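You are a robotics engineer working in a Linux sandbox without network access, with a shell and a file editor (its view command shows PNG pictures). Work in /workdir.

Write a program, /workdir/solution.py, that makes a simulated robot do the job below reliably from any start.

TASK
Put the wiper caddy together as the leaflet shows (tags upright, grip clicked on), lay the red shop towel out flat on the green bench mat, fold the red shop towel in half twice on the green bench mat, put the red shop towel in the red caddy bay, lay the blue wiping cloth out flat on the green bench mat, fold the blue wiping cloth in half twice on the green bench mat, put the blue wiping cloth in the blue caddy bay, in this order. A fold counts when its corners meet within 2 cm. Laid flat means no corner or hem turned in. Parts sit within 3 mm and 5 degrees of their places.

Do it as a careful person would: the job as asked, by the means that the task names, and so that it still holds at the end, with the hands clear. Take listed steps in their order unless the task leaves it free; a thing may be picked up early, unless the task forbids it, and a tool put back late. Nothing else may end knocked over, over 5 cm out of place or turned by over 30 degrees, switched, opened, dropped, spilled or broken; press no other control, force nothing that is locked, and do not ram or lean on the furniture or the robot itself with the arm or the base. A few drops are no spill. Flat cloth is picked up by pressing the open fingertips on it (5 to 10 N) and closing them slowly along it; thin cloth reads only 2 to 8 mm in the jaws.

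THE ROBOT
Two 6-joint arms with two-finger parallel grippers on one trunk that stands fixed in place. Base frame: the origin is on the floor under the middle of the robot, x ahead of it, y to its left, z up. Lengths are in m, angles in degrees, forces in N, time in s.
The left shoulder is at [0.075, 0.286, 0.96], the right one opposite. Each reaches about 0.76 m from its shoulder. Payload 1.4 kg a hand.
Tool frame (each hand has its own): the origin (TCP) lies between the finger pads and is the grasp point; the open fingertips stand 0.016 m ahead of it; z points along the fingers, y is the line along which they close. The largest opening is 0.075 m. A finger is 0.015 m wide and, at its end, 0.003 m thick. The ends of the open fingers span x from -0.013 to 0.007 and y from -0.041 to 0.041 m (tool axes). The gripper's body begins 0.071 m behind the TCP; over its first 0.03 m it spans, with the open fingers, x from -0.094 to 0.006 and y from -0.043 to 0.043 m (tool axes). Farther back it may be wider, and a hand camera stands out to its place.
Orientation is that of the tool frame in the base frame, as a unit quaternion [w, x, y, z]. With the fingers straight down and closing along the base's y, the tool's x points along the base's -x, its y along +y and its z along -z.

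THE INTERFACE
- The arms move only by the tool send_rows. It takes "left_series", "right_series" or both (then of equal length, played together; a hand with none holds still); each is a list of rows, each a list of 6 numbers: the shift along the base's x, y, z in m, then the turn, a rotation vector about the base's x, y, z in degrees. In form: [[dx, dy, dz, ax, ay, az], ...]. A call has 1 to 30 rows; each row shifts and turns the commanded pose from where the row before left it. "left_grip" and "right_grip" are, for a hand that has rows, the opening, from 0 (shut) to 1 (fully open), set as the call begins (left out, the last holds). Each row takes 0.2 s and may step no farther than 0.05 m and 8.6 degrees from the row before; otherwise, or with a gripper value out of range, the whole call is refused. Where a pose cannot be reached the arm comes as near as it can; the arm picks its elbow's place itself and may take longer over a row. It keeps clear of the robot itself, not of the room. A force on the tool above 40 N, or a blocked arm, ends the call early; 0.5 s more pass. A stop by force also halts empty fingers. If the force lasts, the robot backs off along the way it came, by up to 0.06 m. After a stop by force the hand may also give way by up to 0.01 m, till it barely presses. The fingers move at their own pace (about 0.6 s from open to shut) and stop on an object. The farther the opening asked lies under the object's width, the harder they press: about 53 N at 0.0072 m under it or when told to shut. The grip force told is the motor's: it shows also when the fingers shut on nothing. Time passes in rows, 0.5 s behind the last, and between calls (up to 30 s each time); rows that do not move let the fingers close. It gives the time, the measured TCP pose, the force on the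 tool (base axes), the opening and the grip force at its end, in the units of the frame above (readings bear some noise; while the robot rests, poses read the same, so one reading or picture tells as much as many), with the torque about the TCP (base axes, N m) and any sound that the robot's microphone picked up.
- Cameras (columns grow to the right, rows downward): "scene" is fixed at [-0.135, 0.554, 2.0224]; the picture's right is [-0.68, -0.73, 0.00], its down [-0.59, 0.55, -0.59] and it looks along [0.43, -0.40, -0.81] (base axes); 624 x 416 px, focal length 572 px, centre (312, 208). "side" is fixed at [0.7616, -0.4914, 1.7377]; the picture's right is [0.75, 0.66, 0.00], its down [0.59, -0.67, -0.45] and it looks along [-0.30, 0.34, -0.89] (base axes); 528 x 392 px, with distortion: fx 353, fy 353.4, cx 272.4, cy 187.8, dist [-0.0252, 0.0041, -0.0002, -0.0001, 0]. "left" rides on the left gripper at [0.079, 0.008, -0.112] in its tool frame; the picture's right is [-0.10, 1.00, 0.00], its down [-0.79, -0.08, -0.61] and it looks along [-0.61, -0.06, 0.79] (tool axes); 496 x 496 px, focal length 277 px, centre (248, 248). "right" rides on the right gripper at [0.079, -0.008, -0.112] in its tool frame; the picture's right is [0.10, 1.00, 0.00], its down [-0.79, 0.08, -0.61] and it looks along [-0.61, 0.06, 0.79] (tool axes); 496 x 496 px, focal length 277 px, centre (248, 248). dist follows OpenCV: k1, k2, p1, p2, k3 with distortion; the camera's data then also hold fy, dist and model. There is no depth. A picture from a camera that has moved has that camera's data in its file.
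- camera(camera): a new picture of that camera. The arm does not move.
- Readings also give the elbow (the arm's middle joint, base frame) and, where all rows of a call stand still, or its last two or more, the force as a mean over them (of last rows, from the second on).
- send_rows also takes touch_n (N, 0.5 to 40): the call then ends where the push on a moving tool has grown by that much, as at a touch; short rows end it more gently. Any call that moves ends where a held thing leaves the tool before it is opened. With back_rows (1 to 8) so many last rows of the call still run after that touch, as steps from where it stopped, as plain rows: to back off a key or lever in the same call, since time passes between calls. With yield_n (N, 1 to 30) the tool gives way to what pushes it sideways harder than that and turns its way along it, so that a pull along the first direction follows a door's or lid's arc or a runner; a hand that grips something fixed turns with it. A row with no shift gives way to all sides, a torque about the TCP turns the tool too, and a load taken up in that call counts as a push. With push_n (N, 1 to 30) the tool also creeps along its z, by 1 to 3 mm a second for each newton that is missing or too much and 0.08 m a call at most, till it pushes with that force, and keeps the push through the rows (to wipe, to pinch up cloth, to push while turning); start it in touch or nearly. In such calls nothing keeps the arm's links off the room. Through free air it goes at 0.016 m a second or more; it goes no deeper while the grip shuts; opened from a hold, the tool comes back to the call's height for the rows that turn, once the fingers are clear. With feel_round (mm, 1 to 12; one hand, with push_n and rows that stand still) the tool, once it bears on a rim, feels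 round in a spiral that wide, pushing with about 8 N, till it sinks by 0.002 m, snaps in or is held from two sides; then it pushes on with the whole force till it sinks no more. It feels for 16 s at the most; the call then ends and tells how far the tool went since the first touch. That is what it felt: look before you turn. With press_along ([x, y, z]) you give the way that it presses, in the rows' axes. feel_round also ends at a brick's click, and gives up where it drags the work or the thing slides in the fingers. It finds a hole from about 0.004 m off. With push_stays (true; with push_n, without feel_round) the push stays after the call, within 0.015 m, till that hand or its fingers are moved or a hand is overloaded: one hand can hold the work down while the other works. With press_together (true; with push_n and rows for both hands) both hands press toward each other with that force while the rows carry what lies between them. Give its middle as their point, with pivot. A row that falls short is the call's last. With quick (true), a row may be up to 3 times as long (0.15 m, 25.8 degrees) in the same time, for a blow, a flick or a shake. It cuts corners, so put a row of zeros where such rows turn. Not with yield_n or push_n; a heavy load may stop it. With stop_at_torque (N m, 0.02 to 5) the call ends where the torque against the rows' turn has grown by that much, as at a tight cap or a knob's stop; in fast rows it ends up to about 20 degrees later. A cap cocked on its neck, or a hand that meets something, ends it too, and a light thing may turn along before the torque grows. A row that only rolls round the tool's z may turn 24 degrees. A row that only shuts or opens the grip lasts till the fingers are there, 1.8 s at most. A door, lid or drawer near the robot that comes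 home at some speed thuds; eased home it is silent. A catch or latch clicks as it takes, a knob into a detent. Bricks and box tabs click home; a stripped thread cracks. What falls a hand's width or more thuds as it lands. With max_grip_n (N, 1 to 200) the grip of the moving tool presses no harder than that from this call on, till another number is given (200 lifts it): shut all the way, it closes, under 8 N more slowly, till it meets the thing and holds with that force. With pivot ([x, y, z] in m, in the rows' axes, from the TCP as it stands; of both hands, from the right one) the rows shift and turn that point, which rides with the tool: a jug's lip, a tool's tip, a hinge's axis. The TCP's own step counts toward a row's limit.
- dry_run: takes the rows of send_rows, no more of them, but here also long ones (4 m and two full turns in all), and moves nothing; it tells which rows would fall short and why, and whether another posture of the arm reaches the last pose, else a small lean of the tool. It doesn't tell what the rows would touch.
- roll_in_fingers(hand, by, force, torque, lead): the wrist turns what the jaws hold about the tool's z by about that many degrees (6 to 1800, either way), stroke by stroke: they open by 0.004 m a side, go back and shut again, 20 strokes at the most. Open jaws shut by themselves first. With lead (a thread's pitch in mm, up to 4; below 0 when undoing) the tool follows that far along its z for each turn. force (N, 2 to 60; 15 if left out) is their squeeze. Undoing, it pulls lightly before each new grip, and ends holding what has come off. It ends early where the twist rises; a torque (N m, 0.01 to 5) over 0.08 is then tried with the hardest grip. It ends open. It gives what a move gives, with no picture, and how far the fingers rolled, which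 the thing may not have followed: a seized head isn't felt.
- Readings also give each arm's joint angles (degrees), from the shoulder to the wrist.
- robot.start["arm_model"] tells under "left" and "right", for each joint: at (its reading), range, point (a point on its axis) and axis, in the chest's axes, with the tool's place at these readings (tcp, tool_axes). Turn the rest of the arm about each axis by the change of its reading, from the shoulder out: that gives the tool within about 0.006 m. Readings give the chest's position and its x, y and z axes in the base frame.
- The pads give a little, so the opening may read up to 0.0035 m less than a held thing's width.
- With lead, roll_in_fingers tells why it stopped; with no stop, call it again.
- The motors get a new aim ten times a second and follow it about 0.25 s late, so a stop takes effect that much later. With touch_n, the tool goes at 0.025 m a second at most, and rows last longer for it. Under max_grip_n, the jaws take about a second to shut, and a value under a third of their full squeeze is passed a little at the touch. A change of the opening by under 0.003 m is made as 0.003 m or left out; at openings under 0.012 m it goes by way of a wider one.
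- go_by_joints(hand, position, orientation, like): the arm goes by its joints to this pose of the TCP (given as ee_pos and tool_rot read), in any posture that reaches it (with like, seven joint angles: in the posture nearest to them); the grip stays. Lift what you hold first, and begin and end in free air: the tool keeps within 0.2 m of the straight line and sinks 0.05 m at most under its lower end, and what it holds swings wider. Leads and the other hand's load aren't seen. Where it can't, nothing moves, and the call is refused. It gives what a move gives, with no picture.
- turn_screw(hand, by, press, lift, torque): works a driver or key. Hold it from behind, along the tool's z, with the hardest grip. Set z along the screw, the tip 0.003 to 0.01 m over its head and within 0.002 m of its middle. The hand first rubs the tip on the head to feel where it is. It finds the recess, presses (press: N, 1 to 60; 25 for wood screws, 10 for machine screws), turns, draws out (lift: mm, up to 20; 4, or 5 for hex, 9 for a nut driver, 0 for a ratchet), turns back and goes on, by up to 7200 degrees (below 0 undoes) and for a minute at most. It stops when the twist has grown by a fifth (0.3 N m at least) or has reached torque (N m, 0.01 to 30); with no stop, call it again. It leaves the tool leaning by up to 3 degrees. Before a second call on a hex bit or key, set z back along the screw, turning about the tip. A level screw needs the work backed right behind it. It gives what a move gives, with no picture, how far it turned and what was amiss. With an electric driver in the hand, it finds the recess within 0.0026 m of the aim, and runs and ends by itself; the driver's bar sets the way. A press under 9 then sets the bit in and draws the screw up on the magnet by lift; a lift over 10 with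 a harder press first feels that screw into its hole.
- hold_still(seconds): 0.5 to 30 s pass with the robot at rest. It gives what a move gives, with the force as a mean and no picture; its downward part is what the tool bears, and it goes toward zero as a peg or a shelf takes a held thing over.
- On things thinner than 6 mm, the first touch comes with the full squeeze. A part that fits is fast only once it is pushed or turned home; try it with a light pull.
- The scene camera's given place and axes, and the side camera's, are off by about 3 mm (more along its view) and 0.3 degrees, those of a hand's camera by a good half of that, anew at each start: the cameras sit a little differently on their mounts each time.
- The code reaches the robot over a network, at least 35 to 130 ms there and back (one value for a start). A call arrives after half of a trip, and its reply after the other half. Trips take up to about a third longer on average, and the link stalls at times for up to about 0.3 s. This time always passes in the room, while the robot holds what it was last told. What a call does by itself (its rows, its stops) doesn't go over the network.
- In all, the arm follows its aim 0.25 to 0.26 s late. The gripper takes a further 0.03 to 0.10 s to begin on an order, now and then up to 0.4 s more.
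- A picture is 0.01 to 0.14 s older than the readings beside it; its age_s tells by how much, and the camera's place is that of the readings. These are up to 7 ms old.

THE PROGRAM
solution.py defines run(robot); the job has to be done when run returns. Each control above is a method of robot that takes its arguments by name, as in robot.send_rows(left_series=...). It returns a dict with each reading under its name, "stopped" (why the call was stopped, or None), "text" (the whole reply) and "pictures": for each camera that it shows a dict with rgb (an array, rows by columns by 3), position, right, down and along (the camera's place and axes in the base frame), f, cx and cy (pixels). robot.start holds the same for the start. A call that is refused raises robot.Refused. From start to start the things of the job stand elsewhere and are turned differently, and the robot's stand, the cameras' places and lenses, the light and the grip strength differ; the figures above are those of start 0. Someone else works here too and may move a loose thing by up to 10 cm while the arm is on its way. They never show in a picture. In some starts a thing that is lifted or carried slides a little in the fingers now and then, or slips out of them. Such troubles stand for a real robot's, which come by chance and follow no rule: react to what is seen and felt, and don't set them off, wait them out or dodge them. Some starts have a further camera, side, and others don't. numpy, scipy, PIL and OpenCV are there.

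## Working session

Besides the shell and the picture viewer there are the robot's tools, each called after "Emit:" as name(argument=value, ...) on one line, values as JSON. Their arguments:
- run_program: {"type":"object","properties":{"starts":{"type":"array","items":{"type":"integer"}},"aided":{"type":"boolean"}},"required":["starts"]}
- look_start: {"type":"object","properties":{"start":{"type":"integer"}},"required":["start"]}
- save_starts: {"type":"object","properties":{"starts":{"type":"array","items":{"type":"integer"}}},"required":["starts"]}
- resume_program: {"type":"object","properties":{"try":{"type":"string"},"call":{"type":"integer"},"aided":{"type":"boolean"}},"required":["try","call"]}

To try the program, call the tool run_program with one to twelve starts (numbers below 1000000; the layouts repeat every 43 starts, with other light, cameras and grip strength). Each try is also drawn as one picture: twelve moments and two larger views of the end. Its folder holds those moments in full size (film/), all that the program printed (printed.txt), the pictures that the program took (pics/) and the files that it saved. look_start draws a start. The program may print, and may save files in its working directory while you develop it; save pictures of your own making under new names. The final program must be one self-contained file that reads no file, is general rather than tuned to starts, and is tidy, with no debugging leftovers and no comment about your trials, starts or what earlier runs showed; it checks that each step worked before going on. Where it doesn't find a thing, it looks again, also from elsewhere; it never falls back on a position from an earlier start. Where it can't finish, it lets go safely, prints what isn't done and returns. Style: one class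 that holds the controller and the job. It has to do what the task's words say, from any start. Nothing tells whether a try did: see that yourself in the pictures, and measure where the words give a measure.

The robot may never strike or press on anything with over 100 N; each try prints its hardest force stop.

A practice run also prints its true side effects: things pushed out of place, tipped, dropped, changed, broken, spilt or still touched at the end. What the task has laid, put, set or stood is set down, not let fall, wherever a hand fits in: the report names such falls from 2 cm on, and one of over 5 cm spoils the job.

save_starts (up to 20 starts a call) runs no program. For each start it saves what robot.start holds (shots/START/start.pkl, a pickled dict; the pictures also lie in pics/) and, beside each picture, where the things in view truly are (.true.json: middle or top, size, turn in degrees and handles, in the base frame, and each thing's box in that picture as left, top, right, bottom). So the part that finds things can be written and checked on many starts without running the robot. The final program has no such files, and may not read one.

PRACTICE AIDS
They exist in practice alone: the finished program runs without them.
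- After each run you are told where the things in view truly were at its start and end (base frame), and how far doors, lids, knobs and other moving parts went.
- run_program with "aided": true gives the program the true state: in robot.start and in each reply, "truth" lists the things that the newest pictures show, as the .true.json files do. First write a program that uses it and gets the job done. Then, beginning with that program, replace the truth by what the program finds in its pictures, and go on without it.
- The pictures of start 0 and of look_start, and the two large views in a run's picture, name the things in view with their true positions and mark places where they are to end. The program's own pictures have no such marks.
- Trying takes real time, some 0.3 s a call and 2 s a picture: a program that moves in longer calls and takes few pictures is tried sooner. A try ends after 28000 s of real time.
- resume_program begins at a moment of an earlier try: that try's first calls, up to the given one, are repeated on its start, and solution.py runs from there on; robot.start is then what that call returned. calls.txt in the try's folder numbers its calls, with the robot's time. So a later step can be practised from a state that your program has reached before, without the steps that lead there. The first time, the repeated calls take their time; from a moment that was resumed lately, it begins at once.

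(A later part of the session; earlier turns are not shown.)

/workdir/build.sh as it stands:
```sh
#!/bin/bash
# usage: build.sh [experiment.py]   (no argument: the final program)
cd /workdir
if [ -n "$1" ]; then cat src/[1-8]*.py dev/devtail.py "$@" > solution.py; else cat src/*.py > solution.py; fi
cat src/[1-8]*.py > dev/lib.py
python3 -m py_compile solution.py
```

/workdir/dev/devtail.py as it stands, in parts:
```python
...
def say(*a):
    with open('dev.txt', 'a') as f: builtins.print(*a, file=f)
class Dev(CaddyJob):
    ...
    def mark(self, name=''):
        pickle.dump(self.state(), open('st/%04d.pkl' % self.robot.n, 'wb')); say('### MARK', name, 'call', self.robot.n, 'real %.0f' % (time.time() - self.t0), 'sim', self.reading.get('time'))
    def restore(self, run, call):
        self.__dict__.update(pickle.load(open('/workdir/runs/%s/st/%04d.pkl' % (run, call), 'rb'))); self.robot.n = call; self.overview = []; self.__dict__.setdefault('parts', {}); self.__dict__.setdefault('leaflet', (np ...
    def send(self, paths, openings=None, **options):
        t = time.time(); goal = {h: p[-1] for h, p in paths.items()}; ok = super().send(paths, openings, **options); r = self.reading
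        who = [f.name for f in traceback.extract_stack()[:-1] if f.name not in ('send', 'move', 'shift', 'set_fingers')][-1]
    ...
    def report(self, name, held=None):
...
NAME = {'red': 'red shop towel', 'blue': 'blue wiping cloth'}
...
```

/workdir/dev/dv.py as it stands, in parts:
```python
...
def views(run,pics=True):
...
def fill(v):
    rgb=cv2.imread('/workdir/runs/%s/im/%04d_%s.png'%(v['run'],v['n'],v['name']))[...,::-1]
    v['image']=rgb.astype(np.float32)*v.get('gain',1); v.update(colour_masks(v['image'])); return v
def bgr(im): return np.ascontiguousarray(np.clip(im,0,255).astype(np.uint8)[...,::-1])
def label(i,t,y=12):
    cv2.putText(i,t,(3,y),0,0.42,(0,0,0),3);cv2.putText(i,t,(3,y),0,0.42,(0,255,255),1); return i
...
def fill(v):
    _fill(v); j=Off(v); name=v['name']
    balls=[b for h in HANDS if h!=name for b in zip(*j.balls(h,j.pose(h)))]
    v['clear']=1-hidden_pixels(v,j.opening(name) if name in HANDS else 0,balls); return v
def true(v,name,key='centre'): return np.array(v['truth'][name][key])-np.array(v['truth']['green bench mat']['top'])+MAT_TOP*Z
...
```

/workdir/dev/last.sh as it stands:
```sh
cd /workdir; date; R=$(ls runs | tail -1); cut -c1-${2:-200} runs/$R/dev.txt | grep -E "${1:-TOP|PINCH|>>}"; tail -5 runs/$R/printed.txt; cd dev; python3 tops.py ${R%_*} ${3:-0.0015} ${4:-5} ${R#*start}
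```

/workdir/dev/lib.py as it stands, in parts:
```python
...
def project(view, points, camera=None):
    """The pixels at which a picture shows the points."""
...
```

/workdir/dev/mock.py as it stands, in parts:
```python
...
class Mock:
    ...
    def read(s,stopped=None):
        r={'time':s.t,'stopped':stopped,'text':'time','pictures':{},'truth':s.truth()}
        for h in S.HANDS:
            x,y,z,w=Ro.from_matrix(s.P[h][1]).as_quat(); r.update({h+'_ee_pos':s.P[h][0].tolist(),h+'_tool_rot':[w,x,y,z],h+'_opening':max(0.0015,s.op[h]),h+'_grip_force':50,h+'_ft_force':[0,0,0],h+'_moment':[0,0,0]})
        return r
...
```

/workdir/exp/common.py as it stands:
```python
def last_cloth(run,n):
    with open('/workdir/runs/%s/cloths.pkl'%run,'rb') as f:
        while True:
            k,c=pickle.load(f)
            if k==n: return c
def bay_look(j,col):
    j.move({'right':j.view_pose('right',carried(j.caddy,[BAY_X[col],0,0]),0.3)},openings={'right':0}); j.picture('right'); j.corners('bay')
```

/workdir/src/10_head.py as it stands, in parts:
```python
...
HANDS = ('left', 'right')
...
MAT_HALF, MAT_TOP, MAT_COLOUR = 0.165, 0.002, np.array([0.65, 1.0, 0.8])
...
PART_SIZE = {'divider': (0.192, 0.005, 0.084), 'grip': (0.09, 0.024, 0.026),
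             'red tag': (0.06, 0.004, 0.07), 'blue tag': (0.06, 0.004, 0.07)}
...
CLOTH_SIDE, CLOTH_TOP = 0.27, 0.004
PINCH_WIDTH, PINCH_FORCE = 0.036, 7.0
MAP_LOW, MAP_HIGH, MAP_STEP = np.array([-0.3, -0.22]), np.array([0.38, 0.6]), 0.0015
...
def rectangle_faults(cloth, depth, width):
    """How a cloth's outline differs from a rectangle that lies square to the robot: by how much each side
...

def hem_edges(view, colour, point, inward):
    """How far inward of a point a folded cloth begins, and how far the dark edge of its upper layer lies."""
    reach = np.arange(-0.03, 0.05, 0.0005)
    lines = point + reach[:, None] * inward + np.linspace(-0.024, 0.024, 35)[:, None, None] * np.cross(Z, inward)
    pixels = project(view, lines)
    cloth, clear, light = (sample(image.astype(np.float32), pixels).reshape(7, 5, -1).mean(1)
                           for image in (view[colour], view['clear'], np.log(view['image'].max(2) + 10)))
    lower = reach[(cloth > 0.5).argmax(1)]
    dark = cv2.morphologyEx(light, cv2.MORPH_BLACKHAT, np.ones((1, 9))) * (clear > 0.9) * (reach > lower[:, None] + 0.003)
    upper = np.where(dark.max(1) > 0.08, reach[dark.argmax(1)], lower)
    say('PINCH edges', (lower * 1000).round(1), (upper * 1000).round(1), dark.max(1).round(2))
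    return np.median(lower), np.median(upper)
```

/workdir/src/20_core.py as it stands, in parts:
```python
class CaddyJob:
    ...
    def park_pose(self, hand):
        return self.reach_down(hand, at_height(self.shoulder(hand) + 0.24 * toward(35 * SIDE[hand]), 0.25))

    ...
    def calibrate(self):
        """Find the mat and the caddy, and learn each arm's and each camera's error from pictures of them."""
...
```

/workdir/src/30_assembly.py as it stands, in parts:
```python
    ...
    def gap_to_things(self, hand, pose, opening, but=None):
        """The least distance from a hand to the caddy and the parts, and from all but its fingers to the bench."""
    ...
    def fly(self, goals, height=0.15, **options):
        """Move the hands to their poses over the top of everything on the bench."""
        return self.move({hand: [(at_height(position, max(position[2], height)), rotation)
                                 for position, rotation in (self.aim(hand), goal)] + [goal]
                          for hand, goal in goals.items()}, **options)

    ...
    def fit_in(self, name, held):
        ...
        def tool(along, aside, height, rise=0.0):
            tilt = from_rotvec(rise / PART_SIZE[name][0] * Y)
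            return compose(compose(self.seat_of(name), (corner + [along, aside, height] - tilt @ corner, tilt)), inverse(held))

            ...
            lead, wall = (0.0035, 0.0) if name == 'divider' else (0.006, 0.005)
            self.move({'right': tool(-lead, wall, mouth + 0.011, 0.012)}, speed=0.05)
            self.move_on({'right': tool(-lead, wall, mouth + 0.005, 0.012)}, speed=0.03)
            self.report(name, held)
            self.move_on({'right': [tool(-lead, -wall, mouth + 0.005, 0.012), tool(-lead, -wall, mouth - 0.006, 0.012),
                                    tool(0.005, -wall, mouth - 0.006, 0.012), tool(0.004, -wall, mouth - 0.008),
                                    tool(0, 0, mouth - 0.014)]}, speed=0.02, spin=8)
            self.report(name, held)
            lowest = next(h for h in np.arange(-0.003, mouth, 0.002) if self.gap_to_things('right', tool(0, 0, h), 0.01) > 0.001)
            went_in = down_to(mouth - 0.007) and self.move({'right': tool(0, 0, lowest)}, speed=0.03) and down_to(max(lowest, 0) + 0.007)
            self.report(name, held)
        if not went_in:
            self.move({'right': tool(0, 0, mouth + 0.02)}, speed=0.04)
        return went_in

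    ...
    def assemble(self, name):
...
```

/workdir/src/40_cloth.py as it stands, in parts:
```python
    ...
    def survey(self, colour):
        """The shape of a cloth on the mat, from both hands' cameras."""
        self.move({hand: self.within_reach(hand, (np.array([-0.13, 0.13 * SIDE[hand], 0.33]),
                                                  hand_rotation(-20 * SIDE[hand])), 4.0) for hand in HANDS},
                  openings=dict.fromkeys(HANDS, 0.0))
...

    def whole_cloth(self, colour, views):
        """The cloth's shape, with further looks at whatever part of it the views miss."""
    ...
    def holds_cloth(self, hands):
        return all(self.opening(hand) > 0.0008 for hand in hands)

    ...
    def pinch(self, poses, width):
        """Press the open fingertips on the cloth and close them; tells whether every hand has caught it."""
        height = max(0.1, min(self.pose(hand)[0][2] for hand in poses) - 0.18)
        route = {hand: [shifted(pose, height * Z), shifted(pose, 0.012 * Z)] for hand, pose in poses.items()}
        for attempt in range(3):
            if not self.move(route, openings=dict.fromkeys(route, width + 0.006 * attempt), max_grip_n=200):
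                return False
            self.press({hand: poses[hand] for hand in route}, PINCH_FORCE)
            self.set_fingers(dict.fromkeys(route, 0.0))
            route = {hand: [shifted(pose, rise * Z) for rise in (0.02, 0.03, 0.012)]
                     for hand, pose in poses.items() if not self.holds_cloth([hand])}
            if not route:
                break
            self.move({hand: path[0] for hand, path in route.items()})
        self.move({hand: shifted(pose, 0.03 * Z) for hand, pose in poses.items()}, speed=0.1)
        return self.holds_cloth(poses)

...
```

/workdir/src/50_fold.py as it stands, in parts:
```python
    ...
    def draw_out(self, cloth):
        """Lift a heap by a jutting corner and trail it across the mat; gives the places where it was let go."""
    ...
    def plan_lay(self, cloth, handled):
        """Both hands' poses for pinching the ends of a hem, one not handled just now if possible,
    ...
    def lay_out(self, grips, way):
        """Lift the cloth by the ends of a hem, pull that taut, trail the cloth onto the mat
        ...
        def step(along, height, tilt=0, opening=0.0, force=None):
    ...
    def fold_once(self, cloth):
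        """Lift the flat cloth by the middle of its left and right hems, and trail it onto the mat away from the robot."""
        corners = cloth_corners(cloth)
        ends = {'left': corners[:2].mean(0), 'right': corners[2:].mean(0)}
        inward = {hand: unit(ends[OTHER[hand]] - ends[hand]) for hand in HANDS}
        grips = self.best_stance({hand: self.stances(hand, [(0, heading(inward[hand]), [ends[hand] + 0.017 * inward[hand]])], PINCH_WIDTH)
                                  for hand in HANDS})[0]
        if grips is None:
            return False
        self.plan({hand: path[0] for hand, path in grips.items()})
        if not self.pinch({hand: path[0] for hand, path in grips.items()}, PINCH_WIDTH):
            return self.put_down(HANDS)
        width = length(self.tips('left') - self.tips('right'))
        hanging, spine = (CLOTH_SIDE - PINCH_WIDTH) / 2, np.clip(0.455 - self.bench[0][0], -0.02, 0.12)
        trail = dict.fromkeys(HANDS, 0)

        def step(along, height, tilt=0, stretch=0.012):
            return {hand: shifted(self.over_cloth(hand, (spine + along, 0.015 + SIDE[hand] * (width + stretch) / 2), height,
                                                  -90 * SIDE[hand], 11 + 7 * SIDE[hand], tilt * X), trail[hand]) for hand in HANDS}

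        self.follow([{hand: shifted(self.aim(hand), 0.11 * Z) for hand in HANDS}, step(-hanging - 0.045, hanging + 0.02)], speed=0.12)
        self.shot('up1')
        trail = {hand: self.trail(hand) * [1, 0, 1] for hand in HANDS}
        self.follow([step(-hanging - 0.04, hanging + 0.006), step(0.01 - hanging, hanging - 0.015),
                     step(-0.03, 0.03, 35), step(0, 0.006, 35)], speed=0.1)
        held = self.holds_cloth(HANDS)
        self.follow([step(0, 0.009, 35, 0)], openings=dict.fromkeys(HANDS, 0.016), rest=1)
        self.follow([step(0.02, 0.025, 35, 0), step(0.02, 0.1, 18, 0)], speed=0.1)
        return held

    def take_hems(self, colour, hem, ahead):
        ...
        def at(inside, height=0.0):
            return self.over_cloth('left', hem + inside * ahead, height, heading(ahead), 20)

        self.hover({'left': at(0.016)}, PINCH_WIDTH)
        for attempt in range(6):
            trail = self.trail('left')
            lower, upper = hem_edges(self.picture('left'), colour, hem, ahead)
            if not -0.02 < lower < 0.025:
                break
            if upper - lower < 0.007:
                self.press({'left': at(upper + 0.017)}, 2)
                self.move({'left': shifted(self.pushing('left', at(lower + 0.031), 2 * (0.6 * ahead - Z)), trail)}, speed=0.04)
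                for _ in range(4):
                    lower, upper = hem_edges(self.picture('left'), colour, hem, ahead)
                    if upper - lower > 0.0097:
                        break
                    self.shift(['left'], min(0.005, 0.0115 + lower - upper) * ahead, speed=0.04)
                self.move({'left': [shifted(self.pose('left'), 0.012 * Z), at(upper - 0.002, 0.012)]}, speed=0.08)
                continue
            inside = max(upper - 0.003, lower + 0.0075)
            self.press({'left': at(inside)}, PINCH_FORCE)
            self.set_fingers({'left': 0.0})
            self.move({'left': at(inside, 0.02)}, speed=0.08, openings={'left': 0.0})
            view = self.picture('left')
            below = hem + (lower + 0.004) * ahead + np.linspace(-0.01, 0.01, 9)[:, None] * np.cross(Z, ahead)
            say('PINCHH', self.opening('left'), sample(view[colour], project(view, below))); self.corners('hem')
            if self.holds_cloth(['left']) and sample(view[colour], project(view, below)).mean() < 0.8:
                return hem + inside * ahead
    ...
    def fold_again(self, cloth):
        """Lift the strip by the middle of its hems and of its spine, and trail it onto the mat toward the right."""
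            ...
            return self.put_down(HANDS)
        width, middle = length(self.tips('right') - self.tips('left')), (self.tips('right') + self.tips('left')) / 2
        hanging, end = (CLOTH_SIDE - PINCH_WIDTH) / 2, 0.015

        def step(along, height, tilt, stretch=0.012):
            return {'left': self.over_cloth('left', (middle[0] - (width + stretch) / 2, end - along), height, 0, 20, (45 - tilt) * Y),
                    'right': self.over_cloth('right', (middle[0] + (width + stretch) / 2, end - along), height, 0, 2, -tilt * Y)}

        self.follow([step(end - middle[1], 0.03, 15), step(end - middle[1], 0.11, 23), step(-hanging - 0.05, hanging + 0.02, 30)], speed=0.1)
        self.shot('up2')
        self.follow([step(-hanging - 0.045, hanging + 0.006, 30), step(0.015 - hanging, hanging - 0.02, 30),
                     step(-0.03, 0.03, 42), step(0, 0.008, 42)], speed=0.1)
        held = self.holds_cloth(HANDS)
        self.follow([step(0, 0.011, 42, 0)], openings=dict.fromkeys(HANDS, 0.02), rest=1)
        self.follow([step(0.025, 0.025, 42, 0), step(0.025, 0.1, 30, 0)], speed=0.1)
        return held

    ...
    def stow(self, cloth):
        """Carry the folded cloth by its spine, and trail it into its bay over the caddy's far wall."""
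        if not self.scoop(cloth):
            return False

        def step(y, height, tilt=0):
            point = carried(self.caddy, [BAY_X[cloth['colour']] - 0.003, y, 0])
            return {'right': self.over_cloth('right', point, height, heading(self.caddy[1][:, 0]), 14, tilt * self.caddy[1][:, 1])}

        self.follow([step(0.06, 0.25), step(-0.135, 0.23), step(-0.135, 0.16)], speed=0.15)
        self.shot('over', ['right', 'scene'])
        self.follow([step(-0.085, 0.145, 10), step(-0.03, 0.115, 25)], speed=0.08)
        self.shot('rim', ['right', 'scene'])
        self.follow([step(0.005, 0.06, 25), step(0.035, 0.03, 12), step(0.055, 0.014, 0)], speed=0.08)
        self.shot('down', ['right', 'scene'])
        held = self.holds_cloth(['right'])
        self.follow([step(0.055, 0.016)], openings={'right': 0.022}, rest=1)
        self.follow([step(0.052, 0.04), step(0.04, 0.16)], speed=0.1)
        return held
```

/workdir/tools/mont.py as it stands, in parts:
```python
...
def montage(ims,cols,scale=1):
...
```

```bash
cd /workdir && cat exp/e14.py | cut -c1-240 | tail -40; echo; tail -25 exp/e9.py | cut -c1-240; grep -hE "^TOP" runs/016_start*/dev.txt | cut -c1-24 | paste - - - - - - - - | head -20; cd dev; python3 tops.py 016 0.0028 9 0 1 2 3 4 5 2>&1 | tail -2
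```

```text
        for lean in range((18 if h=='left' else 4) if abs(yaws[h])>60 and yaws[h]*SIDE[h]<0 else 0,-31,-5):
            pose=j.tips_pose(h,p,turn(Y,-roll*way)@hand_rotation(yaws[h],lean))
            if j.trunk_gap(h,pose)>0.035: break
        return shifted(pose,trail[h])
    def B(x,z,roll=0): return {h:one(h,x,z,w,roll) for h in HANDS}
    L=CLOTH_SIDE-W-H; trail={h:np.zeros(3) for h in HANDS}
    go(j,[{h:shifted(j.aim(h),0.08*Z) for h in HANDS},B(-0.08,L+0.07)])
    trail={h:(j.aim(h)[0]-j.pose(h)[0])*[1,0,1] for h in HANDS}
    for k in range(5):
        w+=0.025; go(j,[B(-0.08,L+0.07)],speed=0.1); got=length(j.tips('left')-j.tips('right')); say('WIDTH',w,got)
        if w-got>0.015 or w>0.3: break
    w=got+0.012
    say('HANG',j.true(j.nm,'own_corners').round(3).tolist())
    first=[B(-0.165,L+0.06),B(-0.165,L+0.015),B(-0.115,L-0.02)]
    if H>0.02:
        xt=-CLOTH_SIDE/2+L-0.35*H
        go(j,first+[B(xt-0.02,H+0.012,roll/2),B(xt,H+0.008,roll)],speed=0.15)
        say('HANG',j.true(j.nm,'own_corners').round(3).tolist()); xe=xt-back*H
        if j.pics:
            for h in HANDS: j.picture(h)
        go(j,[B(xe,zt,roll)],speed=0.06)
    else:
        xe=-CLOTH_SIDE/2+L; roll=0
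        go(j,first+[B(xe-0.03,0.04),B(xe,0.012)],speed=0.18)
    if j.pics:
        for h in HANDS: j.picture(h)
    if not j.holds_cloth(HANDS): say('LOST')
    w=got; z=zt if H>0.02 else 0.012
    go(j,[B(xe,z,roll)],openings=dict.fromkeys(HANDS,0.024),rest=1)
    go(j,[B(xe-0.03*np.sin(np.radians(roll)),z+0.03,roll),B(xe-0.03,0.1,roll/2)])
    j.held=[np.array([way*0.11,s*0.12]) for s in (1,-1)]
    return way
def unroll(j,cloth,way,side=0.04):
    C,D=tips4(cloth); (a,b),(c,d)=((0,3),(1,2))[::int(way)]
    u=unit(C[c]-C[d]); n=way*np.array([u[1],-u[0]]); O=cloth['outline']; lines={}
    mid=(C[c]+C[d])/2
    for h,k in zip(HANDS,(a,b)):
        near=O[abs((O-C[k])@u+SIDE[h]*side)<0.002]; s=near[(near@n).argmax()]-0.012*n
        lines[h]=(s,mid+(CLOTH_SIDE-0.012+0.008)*n+SIDE[h]*(CLOTH_SIDE/2-side+0.004)*u)
    return j.stroke(lines)

    go(j,[B(0.07,0.105),B(-0.02,0.03,35),B(-0.05,0.012,40)],speed=0.12)
    j.set_fingers(dict.fromkeys(HANDS,0.014))
    go(j,[B(-0.08,0.025,40),B(-0.08,0.1,20)],speed=0.1)
def fold2(j,cloth,rng):
    l,r=square(cloth); u=unit(r-l); W=rng.choice([0.05,0.07]); j.force=rng.choice([8,16]); h='right'; j.park('left'); say('FOLD2',W,j.force)
    P={h:j.pinch_options(h,cloth,(l+r)/2+[0.005,0],W,heading(u)+90)[0][1]}
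    pickle.dump((j.robot.n-1,P),open('plans.pkl','ab'))
    ok=j.pinch(P,W); say('PINCHB',ok,j.opening(h)); j.picture(h); p=j.tips(h)
    def B(y,z,roll=0): return {h:j.tips_pose(h,np.array([p[0],p[1]+y,z]),turn(X,roll)@hand_rotation(0))}
    go(j,[B(0,0.17),B(0.09,0.15)],speed=0.1); say(j.true(j.nm,'own_corners').round(3).tolist())
    for n in j.fixed: j.picture(n)
    go(j,[B(0.05,0.10),B(-0.04,0.03,35),B(-0.07,0.016,40)],speed=0.1)
    j.set_fingers({h:0.02}); go(j,[B(-0.11,0.03,40),B(-0.11,0.12,20)],speed=0.1)
def run(robot):
    j=Dev(robot); j.calibrate(); j.set_fingers({'left':0.0}); j.mark('cal')
    s=int(os.getcwd().split('start')[-1]); col=('red','blue')[s%2]; j.nm=NAME[col]; rng=np.random.default_rng(s)
    j.force=7; j.squeeze=200; j.tense=0.012; j.f2=4.5; j.held=[]; V='XXDCXP'[s//2%6]; say('VAR',col,V)
    for k in range(3):
        if draw_out(j,j.whole_cloth(col,[]),rng): break
    for rep in range(9):
        cloth=top(j,col); j.mark('seen'); op=j.robot.truth[j.nm]['lies_open']
        if rep==8 or rep>=5 and op>=0.95-0.02*(rep-5): break
        hem(j,cloth,rng,V)
    if op>0.85 or 'mock' in os.getcwd():
        fold1(j,cloth); cloth=top(j,col); j.mark('fold1'); fold2(j,cloth,rng); top(j,col); j.mark('fold2')
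TOP 42 0.0295 0.39 [[0.0	TOP 59 0.0213 0.31 [[-0.	TOP 79 0.0360 0.47 [[-0.	TOP 102 0.0451 0.6 [[-0.	TOP 121 0.0486 0.66 [[-0	TOP 139 0.0630 0.83 [[-0	TOP 160 0.0614 0.82 [[-0	TOP 179 0.0618 0.83 [[0.
TOP 195 0.0600 0.8 [[0.0	TOP 44 0.0276 0.35 [[0.0	TOP 62 0.0366 0.5 [[0.03	TOP 80 0.0534 0.7 [[0.12	TOP 99 0.0519 0.69 [[0.0	TOP 122 0.0515 0.75 [[0.	TOP 143 0.0310 0.63 [[-0	TOP 155 0.0239 0.32 [[0.
TOP 175 0.0445 0.59 [[0.	TOP 192 0.0411 0.55 [[0.	TOP 45 0.0140 0.29 [[-0.	TOP 44 0.0164 0.28 [[0.0	TOP 63 0.0326 0.45 [[-0.	TOP 80 0.0264 0.38 [[0.1	TOP 104 0.0368 0.53 [[-0	TOP 122 0.0571 0.77 [[-0
TOP 145 0.0512 0.72 [[-0	TOP 164 0.0516 0.71 [[-0	TOP 182 0.0541 0.7 [[-0.	TOP 199 0.0599 0.8 [[-0.	TOP 42 0.0218 0.3 [[0.03	TOP 64 0.0289 0.41 [[-0.	TOP 85 0.0537 0.72 [[0.0	TOP 104 0.0524 0.69 [[0.
TOP 127 0.0466 0.63 [[0.	TOP 147 0.0516 0.7 [[0.0	TOP 166 0.0532 0.73 [[0.	TOP 185 0.0549 0.73 [[0.	TOP 204 0.0525 0.72 [[0.	TOP 44 0.0280 0.37 [[0.0	TOP 62 0.0435 0.59 [[0.0	TOP 82 0.0407 0.55 [[0.1
TOP 99 0.0331 0.45 [[-0.	TOP 118 0.0470 0.64 [[-0	TOP 137 0.0507 0.68 [[-0	TOP 156 0.0454 0.62 [[-0	TOP 175 0.0460 0.62 [[-0	TOP 196 0.0453 0.62 [[-0	TOP 42 0.0247 0.33 [[-0.	TOP 64 0.0324 0.45 [[-0.
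TOP 90 0.0353 0.47 [[-0.	TOP 107 0.0575 0.76 [[0.	TOP 130 0.0618 0.82 [[0.	TOP 155 0.0592 0.78 [[0.	TOP 176 0.0630 0.84 [[0.	TOP 197 0.0622 0.82 [[0.	TOP 204 0.0621 0.82 [[0.	TOP 44 0.0319 0.43 [[0.0
TOP 63 0.0459 0.63 [[0.0	TOP 88 0.0309 0.69 [[0.1	TOP 105 0.0457 0.63 [[0.	TOP 129 0.0469 0.63 [[0.	TOP 148 0.0489 0.66 [[0.	TOP 165 0.0563 0.76 [[0.	TOP 188 0.0625 0.84 [[0.	TOP 213 0.0625 0.83 [[0.
TOP 44 0.0255 0.36 [[0.0	TOP 65 0.0281 0.41 [[-0.	TOP 92 0.0484 0.66 [[-0.	TOP 110 0.0526 0.71 [[-0	TOP 127 0.0406 0.56 [[0.	TOP 147 0.0567 0.77 [[0.	TOP 168 0.0490 0.67 [[0.	TOP 187 0.0530 0.71 [[0.
TOP 208 0.0523 0.7 [[0.1	TOP 44 0.0265 0.36 [[0.0	TOP 62 0.0270 0.36 [[0.0	TOP 86 0.0349 0.48 [[0.1	TOP 109 0.0412 0.55 [[0.	TOP 128 0.0366 0.5 [[0.1	TOP 147 0.0232 0.32 [[0.	TOP 172 0.0460 0.61 [[0.
TOP 191 0.0441 0.59 [[0.	TOP 211 0.0550 0.74 [[-0	TOP 42 0.0221 0.3 [[0.05	TOP 66 0.0328 0.44 [[0.0	TOP 86 0.0328 0.46 [[0.1	TOP 103 0.0356 0.48 [[-0	TOP 121 0.0294 0.42 [[0.	TOP 138 0.0350 0.47 [[0.
TOP 155 0.0534 0.72 [[0.	TOP 175 0.0586 0.79 [[0.	TOP 193 0.0604 0.78 [[-0	TOP 44 0.0168 0.28 [[0.0	TOP 65 0.0353 0.47 [[-0.	TOP 86 0.0337 0.47 [[-0.	TOP 103 0.0515 0.69 [[-0	TOP 124 0.0588 0.79 [[-0
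TOP 147 0.0623 0.85 [[-0	TOP 164 0.0593 0.8 [[-0.	TOP 174 0.0598 0.8 [[-0.	TOP 197 0.0539 0.74 [[-0				
```

View /workdir/v/a.png

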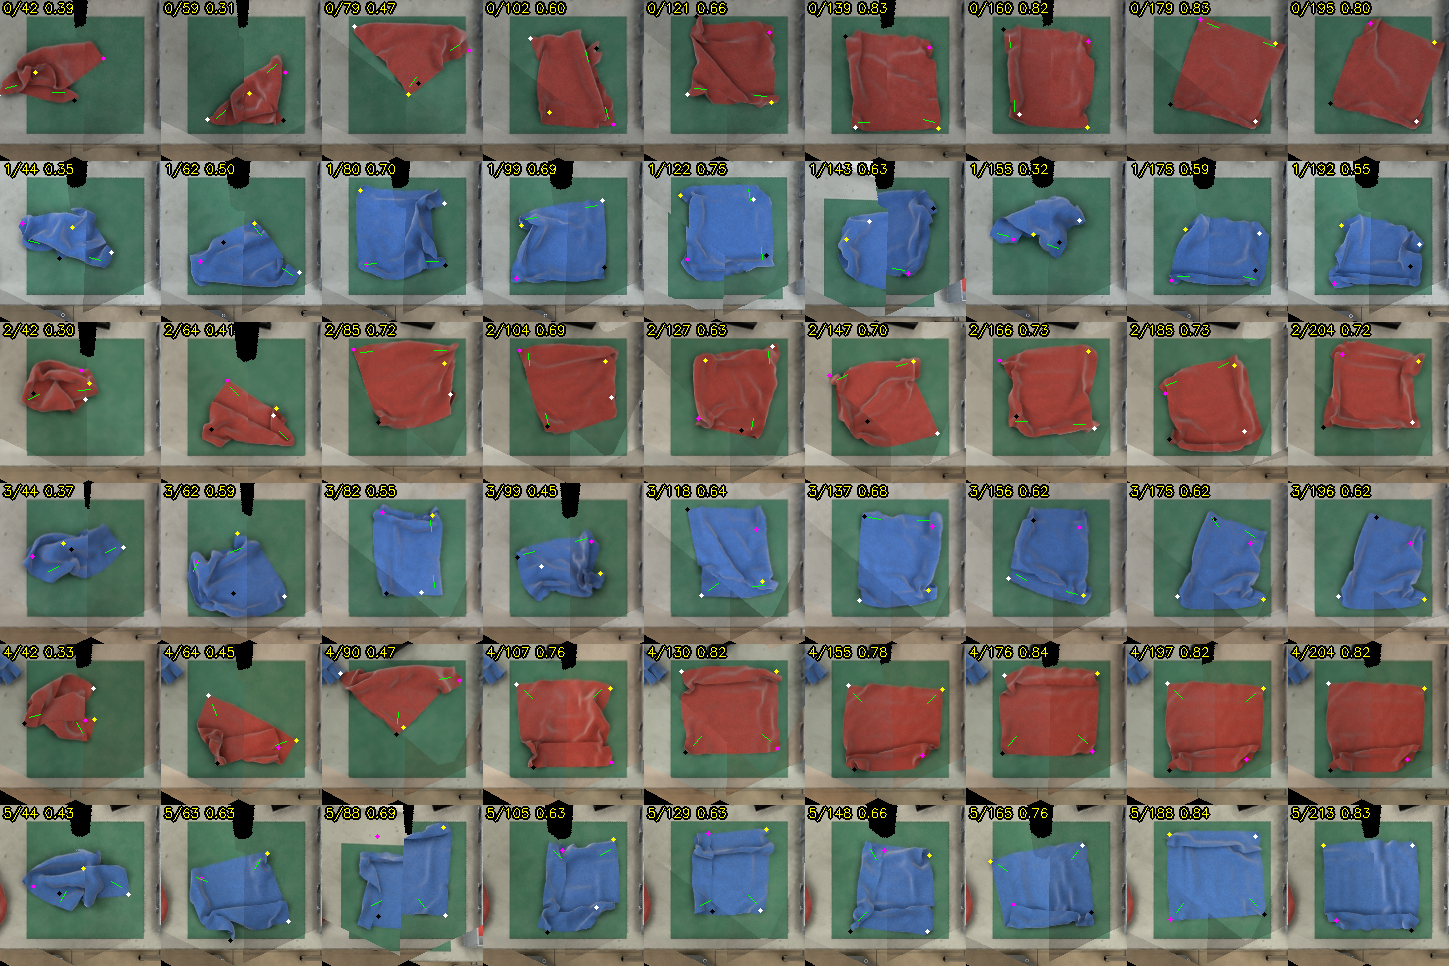

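```bash
cd /workdir && python3 - <<'E'
import re
def sub(f,a,b,c=1):
    s=open(f).read(); assert s.count(a)>=1,(f,a); open(f,'w').write(s.replace(a,b) if c==0 else s.replace(a,b,c))
F='src/50_fold.py'
sub(F,"if upper - lower < 0.007:","if upper - lower < 0.0095:")
sub(F,"at(lower + 0.031), 2 *","at(lower + 0.035), 2 *")
sub(F,"if upper - lower > 0.0097:","if upper - lower > 0.0137 + 0.001 * attempt:")
sub(F,"min(0.005, 0.0115 + lower - upper)","min(0.005, 0.0155 + 0.001 * attempt + lower - upper)")
sub(F,"inside = max(upper - 0.003, lower + 0.0075)","inside = max(upper - 0.004, lower + 0.008)")
sub(F,"ends = {'left': corners[:2].mean(0), 'right': corners[2:].mean(0)}","ends = {'left': corners[:2].mean(0) - [self.lead, 0], 'right': corners[2:].mean(0) - [self.lead, 0]}")
sub(F,"over the caddy's far wall","over the wall away from the mat")
sub(F,"step(-hanging - 0.05, hanging + 0.02, 30)], speed=0.1)","step(-hanging - 0.05, hanging + 0.02, 30)],\n                    speed=0.1, openings=dict.fromkeys(HANDS, 0.0))")
sub('src/40_cloth.py',"for hand, pose in poses.items()}, speed=0.1)\n        return self.holds_cloth(poses)","for hand, pose in poses.items()}, speed=0.1, openings=dict.fromkeys(poses, 0.0))\n        return self.holds_cloth(poses)")
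sub('src/20_core.py',"        self.overview = []\n","        self.overview = []\n        self.random = np.random.default_rng(0)\n")
sub('src/30_assembly.py',"lowest = next(h for h in np.arange(-0.003, mouth, 0.002) if self.gap_to_things('right', tool(0, 0, h), 0.01) > 0.001)",
 "lowest = next((h for h in np.arange(-0.003, mouth - 0.014, 0.002)\n                           if self.gap_to_things('right', tool(0, 0, h), 0.01) > 0.001), mouth - 0.014)")
sub('src/10_head.py','''def hem_edges(''','''def lies_folded(cloth, folds, slack):
    """Whether a cloth lies square on the mat with the outline that it has after so many clean folds."""
    sides, missing, dent = rectangle_faults(cloth, *FOLDED_SIZE[folds])
    return (sides.min() > -0.008 - slack and sides.max() < 0.011 + slack and missing.max() < 0.007 + 0.003 * folds + slack
            and dent < 0.006 + 0.002 * folds + slack and abs(cloth['outline']).max() < MAT_HALF + 0.003 + slack)


def hem_edges(''')
sub('src/10_head.py',"PINCH_WIDTH, PINCH_FORCE =","FOLDED_SIZE = CLOTH_SIDE / np.array([(1, 1), (2, 1), (2, 2)])\nPINCH_WIDTH, PINCH_FORCE =")
open('dev/devtail.py','a').write("Dev.lead = 0.0\n")
E
cat > exp/r.py <<'E'
def run(robot):
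    j=Dev(robot); j.calibrate(); j.mark('cal')
    s=int(os.getcwd().split('start')[-1]); col=('red','blue')[s%2]; j.nm=NAME[col]
    j.lead=(0.0,0.003,0.006)[s%3]; j.H,j.sweep=((0.014,0.014),(0.019,0.02))[s//2%2]; say('VAR',col,j.lead,j.H)
    if 'mock' not in os.getcwd():
        for name in PART_SIZE:
            try: say('DONE',name,j.assemble(name) is not None); j.report(name)
            except RuntimeError as e: say('ERR',e)
            j.mark(name)
            if j.reading['time']>330: break
    j.fly({h:j.park_pose(h) for h in HANDS}); j.mark('end')
    body(j,col,430)
def body(j,col,T):
    t0=j.reading['time']; folds=None; handled=j.draw_out(j.whole_cloth(col,[])); lays=0
    while True:
        cloth=j.survey(col); slack=0.002*max(0,lays-5)
        folds=next((n for n in ((0,) if folds is None else (folds+1,folds)) if n<3 and lies_folded(cloth,n,slack+0.008*(n>0))),None); say('TOP folds',folds)
        if j.reading['time']>t0+T-70*(folds is None): break
        if folds is None:
            plan=j.plan_lay(cloth,handled); lays+=1
            handled=j.lay_out(*plan) if plan else j.draw_out(cloth)
        elif folds==0: j.pics=True; j.fold_once(cloth)
        elif folds==1: j.fold_again(cloth)
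        else: j.stow(cloth); bay_look(j,col); break
E
bash dev/go.sh exp/common.py; grep -E "TOP|PINCH|VAR" /tmp/mock/x_start1/dev.txt | cut -c1-150 | head -30
```

```text
Traceback (most recent call last):
  File "/workdir/dev/mock.py", line 51, in <module>
    t=time.time(); m=Mock(); S.run(m); print('ok sim %.0f real %.0f'%(m.t,time.time()-t))
                             ~~~~~^^^
  File "/workdir/solution.py", line 1746, in run
    j=Dev(robot); j.calibrate(); col='blue'; j.nm=NAME[col]; j.pics=True; j.force=7; j.squeeze=200; j.held=[]; robot.k=3; robot.draw(); body(j,col)
                                                                                                                                        ~~~~^^^^^^^
TypeError: body() missing 1 required positional argument: 'T'
```

```bash
cd /workdir && cat /tmp/m.py; cp /tmp/m.py dev/m.py; cat > dev/go.sh <<'E'
cd /workdir; M=dev/m.py; grep -q "calibrate" exp/r.py && M=""
./build.sh "$@" exp/r.py $M && python3 dev/mock.py 1 && ./build.sh "$@" exp/r.py
E
bash dev/go.sh exp/common.py; grep -E "TOP|PINCH|VAR" /tmp/mock/x_start1/dev.txt | cut -c1-150 | head -24
```

```text
def run(robot):
    j=Dev(robot); j.calibrate(); col='blue'; j.nm=NAME[col]; j.pics=True; j.force=7; j.squeeze=200; j.held=[]; robot.k=3; robot.draw(); body(j,col)
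ok sim 466 real 40
VAR blue 0.003 0.014
TOP 29 blue 0.0191 0.5 [[127, 134, 174, 119], [1, 1, 3, 3], 2] t=33
TOP 41 blue 0.0599 0.5 [[242, 223, 251, 263], [2, 1, 2, 3], 2] t=52
TOP folds None
PINCH width 0.303 [0.0015, 0.0015] 1.0 {'left': np.float64(13.654550153206067), 'right': np.float64(73.65455015314606)}
TOP 59 blue 0.0702 0.5 [[262, 264, 264, 264], [2, 3, 2, 3], 2] t=81
TOP folds 0
TOP 73 blue 0.0681 0.5 [[259, 259, 261, 259], [2, 2, 3, 2], 2] t=103
TOP folds None
PINCH width 0.304 [0.0015, 0.0015] -1.0 {'left': np.float64(-90.01470510463204), 'right': np.float64(89.98529489518798)}
TOP 90 blue 0.0682 0.5 [[260, 259, 260, 260], [3, 3, 2, 2], 2] t=131
TOP folds None
PINCH width 0.305 [0.0015, 0.0015] 1.0 {'left': np.float64(-89.99999999990978), 'right': np.float64(89.99999999991023)}
TOP 107 blue 0.0684 0.5 [[261, 260, 259, 261], [4, 3, 2, 2], 2] t=159
TOP folds None
PINCH width 0.306 [0.0015, 0.0015] -1.0 {'left': np.float64(-89.9999999999099), 'right': np.float64(89.9999999999101)}
TOP 124 blue 0.0684 0.5 [[261, 260, 259, 261], [4, 3, 2, 2], 2] t=186
TOP folds None
PINCH width 0.305 [0.0015, 0.0015] 1.0 {'left': np.float64(-89.9999999999097), 'right': np.float64(89.99999999991029)}
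TOP 141 blue 0.0683 0.5 [[261, 260, 259, 260], [3, 3, 2, 2], 2] t=214
TOP folds None
PINCH width 0.306 [0.0015, 0.0015] -1.0 {'left': np.float64(-89.99999999990933), 'right': np.float64(89.99999999991064)}
TOP 158 blue 0.0684 0.5 [[261, 260, 259, 261], [4, 3, 2, 2], 2] t=242
TOP folds None
```

```bash
cd /workdir && cp exp/r.py exp/batch1.py && sed -i "s/if 'mock' not in os.getcwd():/if 0:/; s/body(j,col,430)/body(j,col,330)/" exp/r.py && ./build.sh exp/common.py exp/r.py
```

```text
(no output)
```

Emit:
run_program(starts=[19], aided=true)

```text
start 19: the program ran to its end; ended at 304 s after 144 calls; force stops 0; side effects: none; picture: runs/041_start19/film.png
truly, at the start (base frame, m): divider middle [0.359, -0.495, 0.788], turned -15.0 degrees; red tag middle [0.511, -0.503, 0.781], turned 9.0 degrees; blue tag middle [0.621, -0.5, 0.781], turned -18.0 degrees; carry grip middle [0.723, -0.252, 0.753], turned 149.0 degrees; red shop towel middle [0.368, 0.379, 0.76], its own corners [[0.397, 0.371, 0.741], [0.423, 0.304, 0.751], [0.291, 0.421, 0.741], [0.366, 0.458, 0.741]], 23% lying open; green bench mat top [0.425, 0.0, 0.742], turned -90.0 degrees; red caddy bay top [0.368, -0.305, 0.744], turned -90.0 degrees; blue wiping cloth middle [0.607, 0.29, 0.761], its own corners [[0.536, 0.251, 0.741], [0.594, 0.199, 0.741], [0.589, 0.2, 0.749], [0.591, 0.415, 0.741]], 25% lying open; blue caddy bay top [0.562, -0.305, 0.744], turned -90.0 degrees; divider stand middle [0.359, -0.495, 0.753], turned -15.0 degrees; first tag stand middle [0.511, -0.503, 0.753], turned 9.0 degrees; wiper caddy middle [0.465, -0.301, 0.765], turned -90.0 degrees; second tag stand middle [0.621, -0.5, 0.753], turned -18.0 degrees; leaflet middle [0.753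, 0.069, 0.873], turned -98.0 degrees
truly, at the end (base frame, m): divider middle [0.359, -0.495, 0.788], turned -15.0 degrees; red tag middle [0.511, -0.503, 0.781], turned 9.0 degrees; blue tag middle [0.621, -0.5, 0.781], turned -18.0 degrees; carry grip middle [0.723, -0.252, 0.753], turned 149.0 degrees; red shop towel middle [0.368, 0.379, 0.76], its own corners [[0.397, 0.371, 0.741], [0.423, 0.304, 0.751], [0.291, 0.421, 0.741], [0.366, 0.458, 0.741]], 23% lying open; green bench mat top [0.425, 0.0, 0.742], turned -90.0 degrees; red caddy bay top [0.368, -0.305, 0.744], turned -90.0 degrees; blue wiping cloth middle [0.418, 0.016, 0.745], its own corners [[0.289, -0.121, 0.743], [0.284, 0.13, 0.759], [0.545, 0.159, 0.744], [0.542, -0.095, 0.743]], 93% lying open; blue caddy bay top [0.562, -0.305, 0.744], turned -90.0 degrees; divider stand middle [0.359, -0.495, 0.753], turned -15.0 degrees; wiper caddy middle [0.465, -0.301, 0.765], turned -90.0 degrees; first tag stand middle [0.511, -0.503, 0.753], turned 9.0 degrees; leaflet middle [0.753, 0.069, 0.873], turned -98.0 degrees; second tag stand middle [0.621, -0.5, 0.753], turned -18.0 degrees
```

```bash
cd /workdir && bash dev/last.sh "TOP|PINCH|>>|HANG" 150 0.0016 5
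```

```text
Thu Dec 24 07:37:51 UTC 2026
TOP 31 blue 0.0199 0.25 [[223, 196, 93, 136], [18, 55, 4, 13], 20] t=47
HANG top [[111, 251, 1], [169, 199, 1], [164, 200, 9], [166, 415, 1]] [  9.  74.  78. 173. 215. 216.]
TOP 43 blue 0.0262 0.34 [[106, 242, 127, 235], [21, 14, 12, 34], 22] t=73
HANG top [[28, 38, 3], [4, -64, 3], [16, 36, 5], [-1, 139, 3]] [ 12. 101. 104. 105. 105. 203.]
TOP folds None
PINCH width 0.241 [0.0022, 0.0019] -1.0 {'left': np.float64(-90.15726222774363), 'right': np.float64(89.84273777207638)}
TOP 58 blue 0.0333 0.46 [[245, 279, 51, 223], [8, 6, 2, 12], 13] t=105
HANG top [[100, 38, 3], [-12, -123, 3], [68, -4, 3], [-113, 167, 21]] [ 53. 143. 196. 250. 250. 308.]
TOP folds None
PINCH width 0.22 [0.0019, 0.0019] 1.0 {'left': np.float64(-91.48272589361467), 'right': np.float64(88.51727410620532)}
TOP 73 blue 0.0647 0.85 [[264, 258, 225, 271], [9, 18, 17, 8], 19] t=134
HANG top [[107, 131, 3], [97, -118, 6], [-120, -145, 3], [-151, 104, 5]] [219. 249. 251. 259. 333. 357.]
TOP folds None
PINCH width 0.216 [0.0022, 0.0026] -1.0 {'left': np.float64(57.0), 'right': np.float64(88.83293166619896)}
TOP 86 blue 0.0540 0.72 [[203, 245, 217, 270], [13, 8, 5, 3], 15] t=167
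HANG top [[-72, 140, 7], [106, 122, 10], [89, -144, 3], [-99, -105, 3]] [179. 192. 247. 267. 306. 326.]
TOP folds None
PINCH width 0.25 [0.0016, 0.0022] 1.0 {'left': np.float64(-90.67806898264679), 'right': np.float64(89.32193101717318)}
TOP 100 blue 0.0731 0.96 [[271, 267, 263, 278], [4, 0, 22, 3], 16] t=199
HANG top [[-158, 146, 5], [115, 144, 8], [105, -131, 4], [-149, -105, 3]] [251. 255. 273. 275. 363. 382.]
TOP folds None
PINCH width 0.205 [0.0016, 0.0019] -1.0 {'left': np.float64(57.0), 'right': np.float64(113.0)}
TOP 115 blue 0.0563 0.75 [[281, 237, 206, 235], [4, 14, 1, 9], 20] t=237
HANG top [[-63, -48, 3], [-153, 113, 8], [118, 152, 4], [103, -86, 3]] [170. 185. 238. 270. 274. 324.]
TOP folds None
PINCH width 0.223 [0.0022, 0.0016] 1.0 {'left': np.float64(-90.27094912585326), 'right': np.float64(89.72905087396671)}
TOP 129 blue 0.0720 0.94 [[271, 272, 256, 271], [2, 8, 3, 11], 10] t=270
HANG top [[-159, -143, 3], [-160, 126, 9], [112, 128, 4], [74, -115, 3]] [235. 246. 269. 272. 336. 383.]
TOP folds None
PINCH width 0.25 [0.0022, 0.0022] -1.0 {'left': np.float64(-90.31707886727429), 'right': np.float64(89.68292113254572)}
TOP 144 blue 0.0707 0.93 [[258, 278, 255, 268], [4, 5, 4, 22], 18] t=304
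HANG top [[-136, -121, 3], [-141, 130, 19], [120, 159, 4], [117, -95, 3]] [252. 254. 254. 263. 343. 379.]
TOP folds None
```

View /workdir/v/a.png

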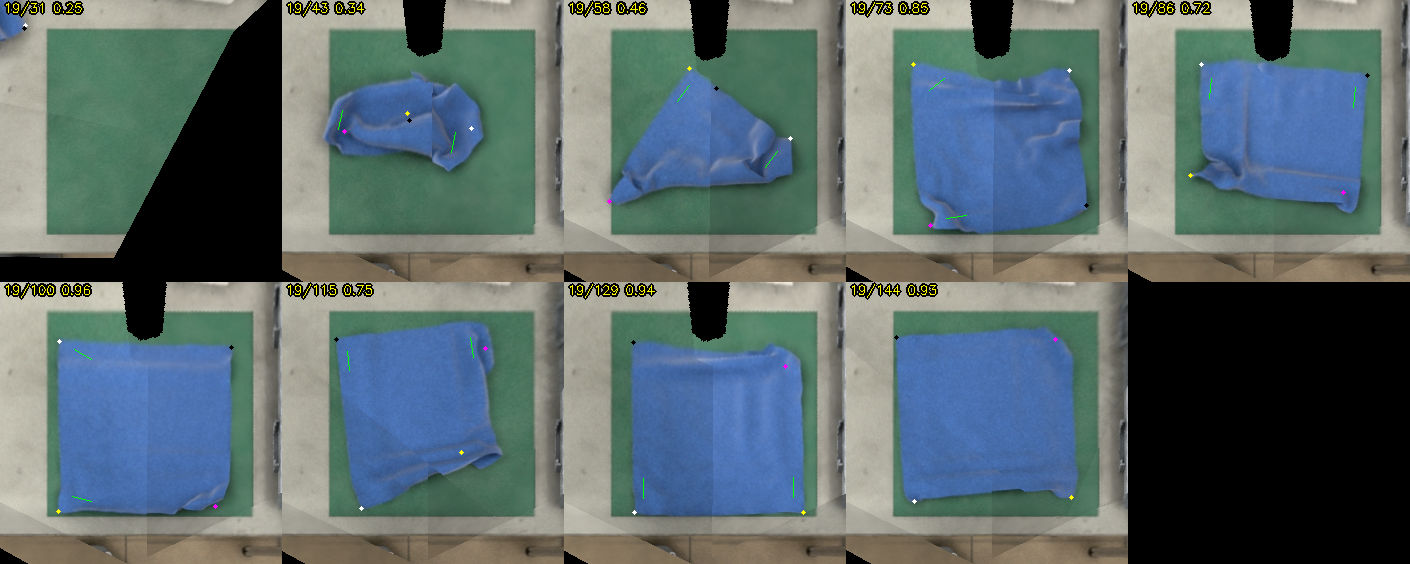

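```bash
cd /workdir/dev && cat > zc.py <<'E'
"""zc.py run corner n... : zoom on a true corner in the two survey views"""
from dv import *
run=sys.argv[1]; k=int(sys.argv[2]); V=views(run,False); ims=[]
for n in map(int,sys.argv[3:]):
    for m in (n-1,n):
        v=fill(V[m]); nm=[x for x in NAME.values() if x in v['truth'] and abs(true(v,x)[1])<0.15][0]
        p=project(v,true(V[n],nm,'own_corners')[k]); M=np.array([[5,0,150-5*p[0]],[0,5,150-5*p[1]]])
        im=cv2.warpAffine(bgr(v['image']*1.25),M,(300,300),flags=cv2.INTER_CUBIC); cv2.circle(im,(150,150),2,(0,255,255),-1); ims.append(label(im,str(m)))
cv2.imwrite('/workdir/v/a.png',montage(ims[::2]+ims[1::2],len(ims)//2))
E
python3 zc.py 041_start19 3 58 73 100 129 144; sed -n '/TOP 129/,/TOP 144/p' ../runs/041_start19/dev.txt | cut -c1-250; grep MARK ../runs/041_start19/dev.txt
```

```text
TOP 129 blue 0.0720 0.94 [[271, 272, 256, 271], [2, 8, 3, 11], 10] t=270
HANG top [[-159, -143, 3], [-160, 126, 9], [112, 128, 4], [74, -115, 3]] [235. 246. 269. 272. 336. 383.]
### MARK seen call 129 real 725 sim 270.5
TOP folds None
130 pinch 14r 3s t=275 | l [-120.3, 115.3, 33.3] e[0.4, 0.6, 0.3] F[0.2, 0.6, 1.5] op 35.8/0 | r [-116.5, -130.4, 34.1] e[2.3, -0.5, 1.1] F[0.1, 0.1, 0.4] op 35.8/0 {'max_grip_n': 200} 
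131 press 5r 3s t=277 | l [-121.9, 116.3, 21.3] e[11.5, -7.5, 11.3] F[-1.3, -0.8, 8.5] op 35.8/0 | r [-117.9, -130.4, 23.8] e[12.6, 5.6, 13.2] F[-0.1, -1.0, 10.7] op 35.8/0  
132 pinch 1r 15s t=282 | l [-122.0, 115.8, 21.5] e[11.2, -7.9, 11.3] F[0.3, 0.6, 10.3] op 3.5/6 | r [-121.3, -131.5, 23.7] e[9.3, 4.6, 13.1] F[0.5, 0.0, 12.2] op 2.2/51  
133 pinch 3r 5s t=284 | l [-122.3, 116.5, 47.9] e[-1.3, 2.2, -3.1] F[-0.2, -0.7, -2.1] op 2.2/51 | r [-119.1, -130.1, 48.3] e[-0.3, -0.4, -2.8] F[0.9, 0.1, -0.8] op 2.2/51  
134 follow 9r 8s t=286 | l [60.0, 134.2, 300.4] e[0.2, -1.0, -5.8] F[-2.8, -0.1, -2.3] op 2.2/51 | r [57.1, -113.2, 303.7] e[-0.7, 0.2, -1.0] F[-2.5, -1.3, -1.2] op 2.2/51  
135 follow 1r 3s t=287 | l [66.6, 138.3, 309.8] e[6.6, -10.1, -0.8] F[-0.7, -1.2, -1.5] op 2.2/51 | r [60.0, -121.0, 304.5] e[0.8, 5.5, -1.4] F[-2.2, -0.7, -1.4] op 2.2/51  
PINCH width 0.25 [0.0022, 0.0022] -1.0 {'left': np.float64(-90.31707886727429), 'right': np.float64(89.68292113254572)}
136 follow 14r 10s t=291 | l [-67.0, 141.4, 50.7] e[2.1, -5.2, -2.2] F[0.7, -1.2, -0.4] op 2.2/51 | r [-63.4, -118.1, 45.4] e[4.5, 5.3, -2.5] F[2.4, 1.4, -0.3] op 2.2/51  
137 follow 11r 9s t=294 | l [-60.8, 139.7, 22.4] e[10.6, -13.8, 10.0] F[-1.2, -0.1, 8.6] op 2.2/51 | r [-54.5, -117.8, 26.6] e[16.0, 10.0, 12.5] F[0.7, 0.8, 7.0] op 1.9/51  
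138 follow 9r 9s t=296 | l [-101.4, 139.2, 26.0] e[37.0, -19.6, 14.7] F[4.3, -0.5, 4.3] op 59.2/0 | r [-92.1, -116.5, 28.5] e[44.2, 17.2, 13.2] F[5.2, 1.1, 5.5] op 59.2/0  
139 follow 6r 4s t=298 | l [-102.9, 140.9, 102.8] e[-1.4, 2.1, -3.4] F[-0.3, -0.4, -0.3] op 59.5/0 | r [-91.1, -117.5, 105.2] e[1.3, -1.5, -3.4] F[1.2, 0.1, 0.0] op 59.8/0  
140 survey 10r 2s t=301 | l [-133.1, 132.2, 328.1] e[-3.3, 1.9, -1.9] F[-0.6, 0.1, -0.1] op 0.0/38 | r [-129.1, -130.1, 328.5] e[1.0, -0.3, -1.5] F[-2.0, 0.0, -1.2] op 0.0/39  
141 look left support 269 innov [-0.2 -0.3  0.6] [-0.12  0.06 -0.06] caddy [  39.9 -305.2] 0.03
142 look right support 361 innov [ 0.3 -1.2 -0.2] [ 0.12  0.12 -0.15] caddy [  39.9 -304.9] -0.00
143 whole_cloth 8r 2s t=304 | l [1.2, 51.5, 262.1] e[-2.2, 0.4, -1.3] F[-1.4, 1.0, -1.7] op 0.0/38 | r [-172.2, -431.3, 249.6] e[0.4, -0.1, -0.3] F[-1.0, 1.6, -0.7] op 0.0/40  
144 look left support 226 innov [0.3 0.7 1. ] [-0.09 -0.08  0.01] caddy [  40.5 -304.9] 0.03
TOP 144 blue 0.0707 0.93 [[258, 278, 255, 268], [4, 5, 4, 22], 18] t=304
### MARK cal call 26 real 53 sim 35.1
### MARK end call 27 real 58 sim 43.4
### MARK seen call 31 real 65 sim 46.9
### MARK seen call 43 real 136 sim 73.4
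### MARK seen call 58 real 249 sim 105.3
### MARK seen call 73 real 339 sim 134.2
### MARK seen call 86 real 445 sim 166.6
### MARK seen call 100 real 543 sim 198.7
### MARK seen call 115 real 654 sim 237.2
### MARK seen call 129 real 725 sim 270.5
### MARK seen call 144 real 803 sim 303.9Traceback (most recent call last):
  File "/workdir/dev/zc.py", line 6, in <module>
    v=fill(V[m]); nm=[x for x in NAME.values() if x in v['truth'] and abs(true(v,x)[1])<0.15][0]
           ~^^^
KeyError: 143
```

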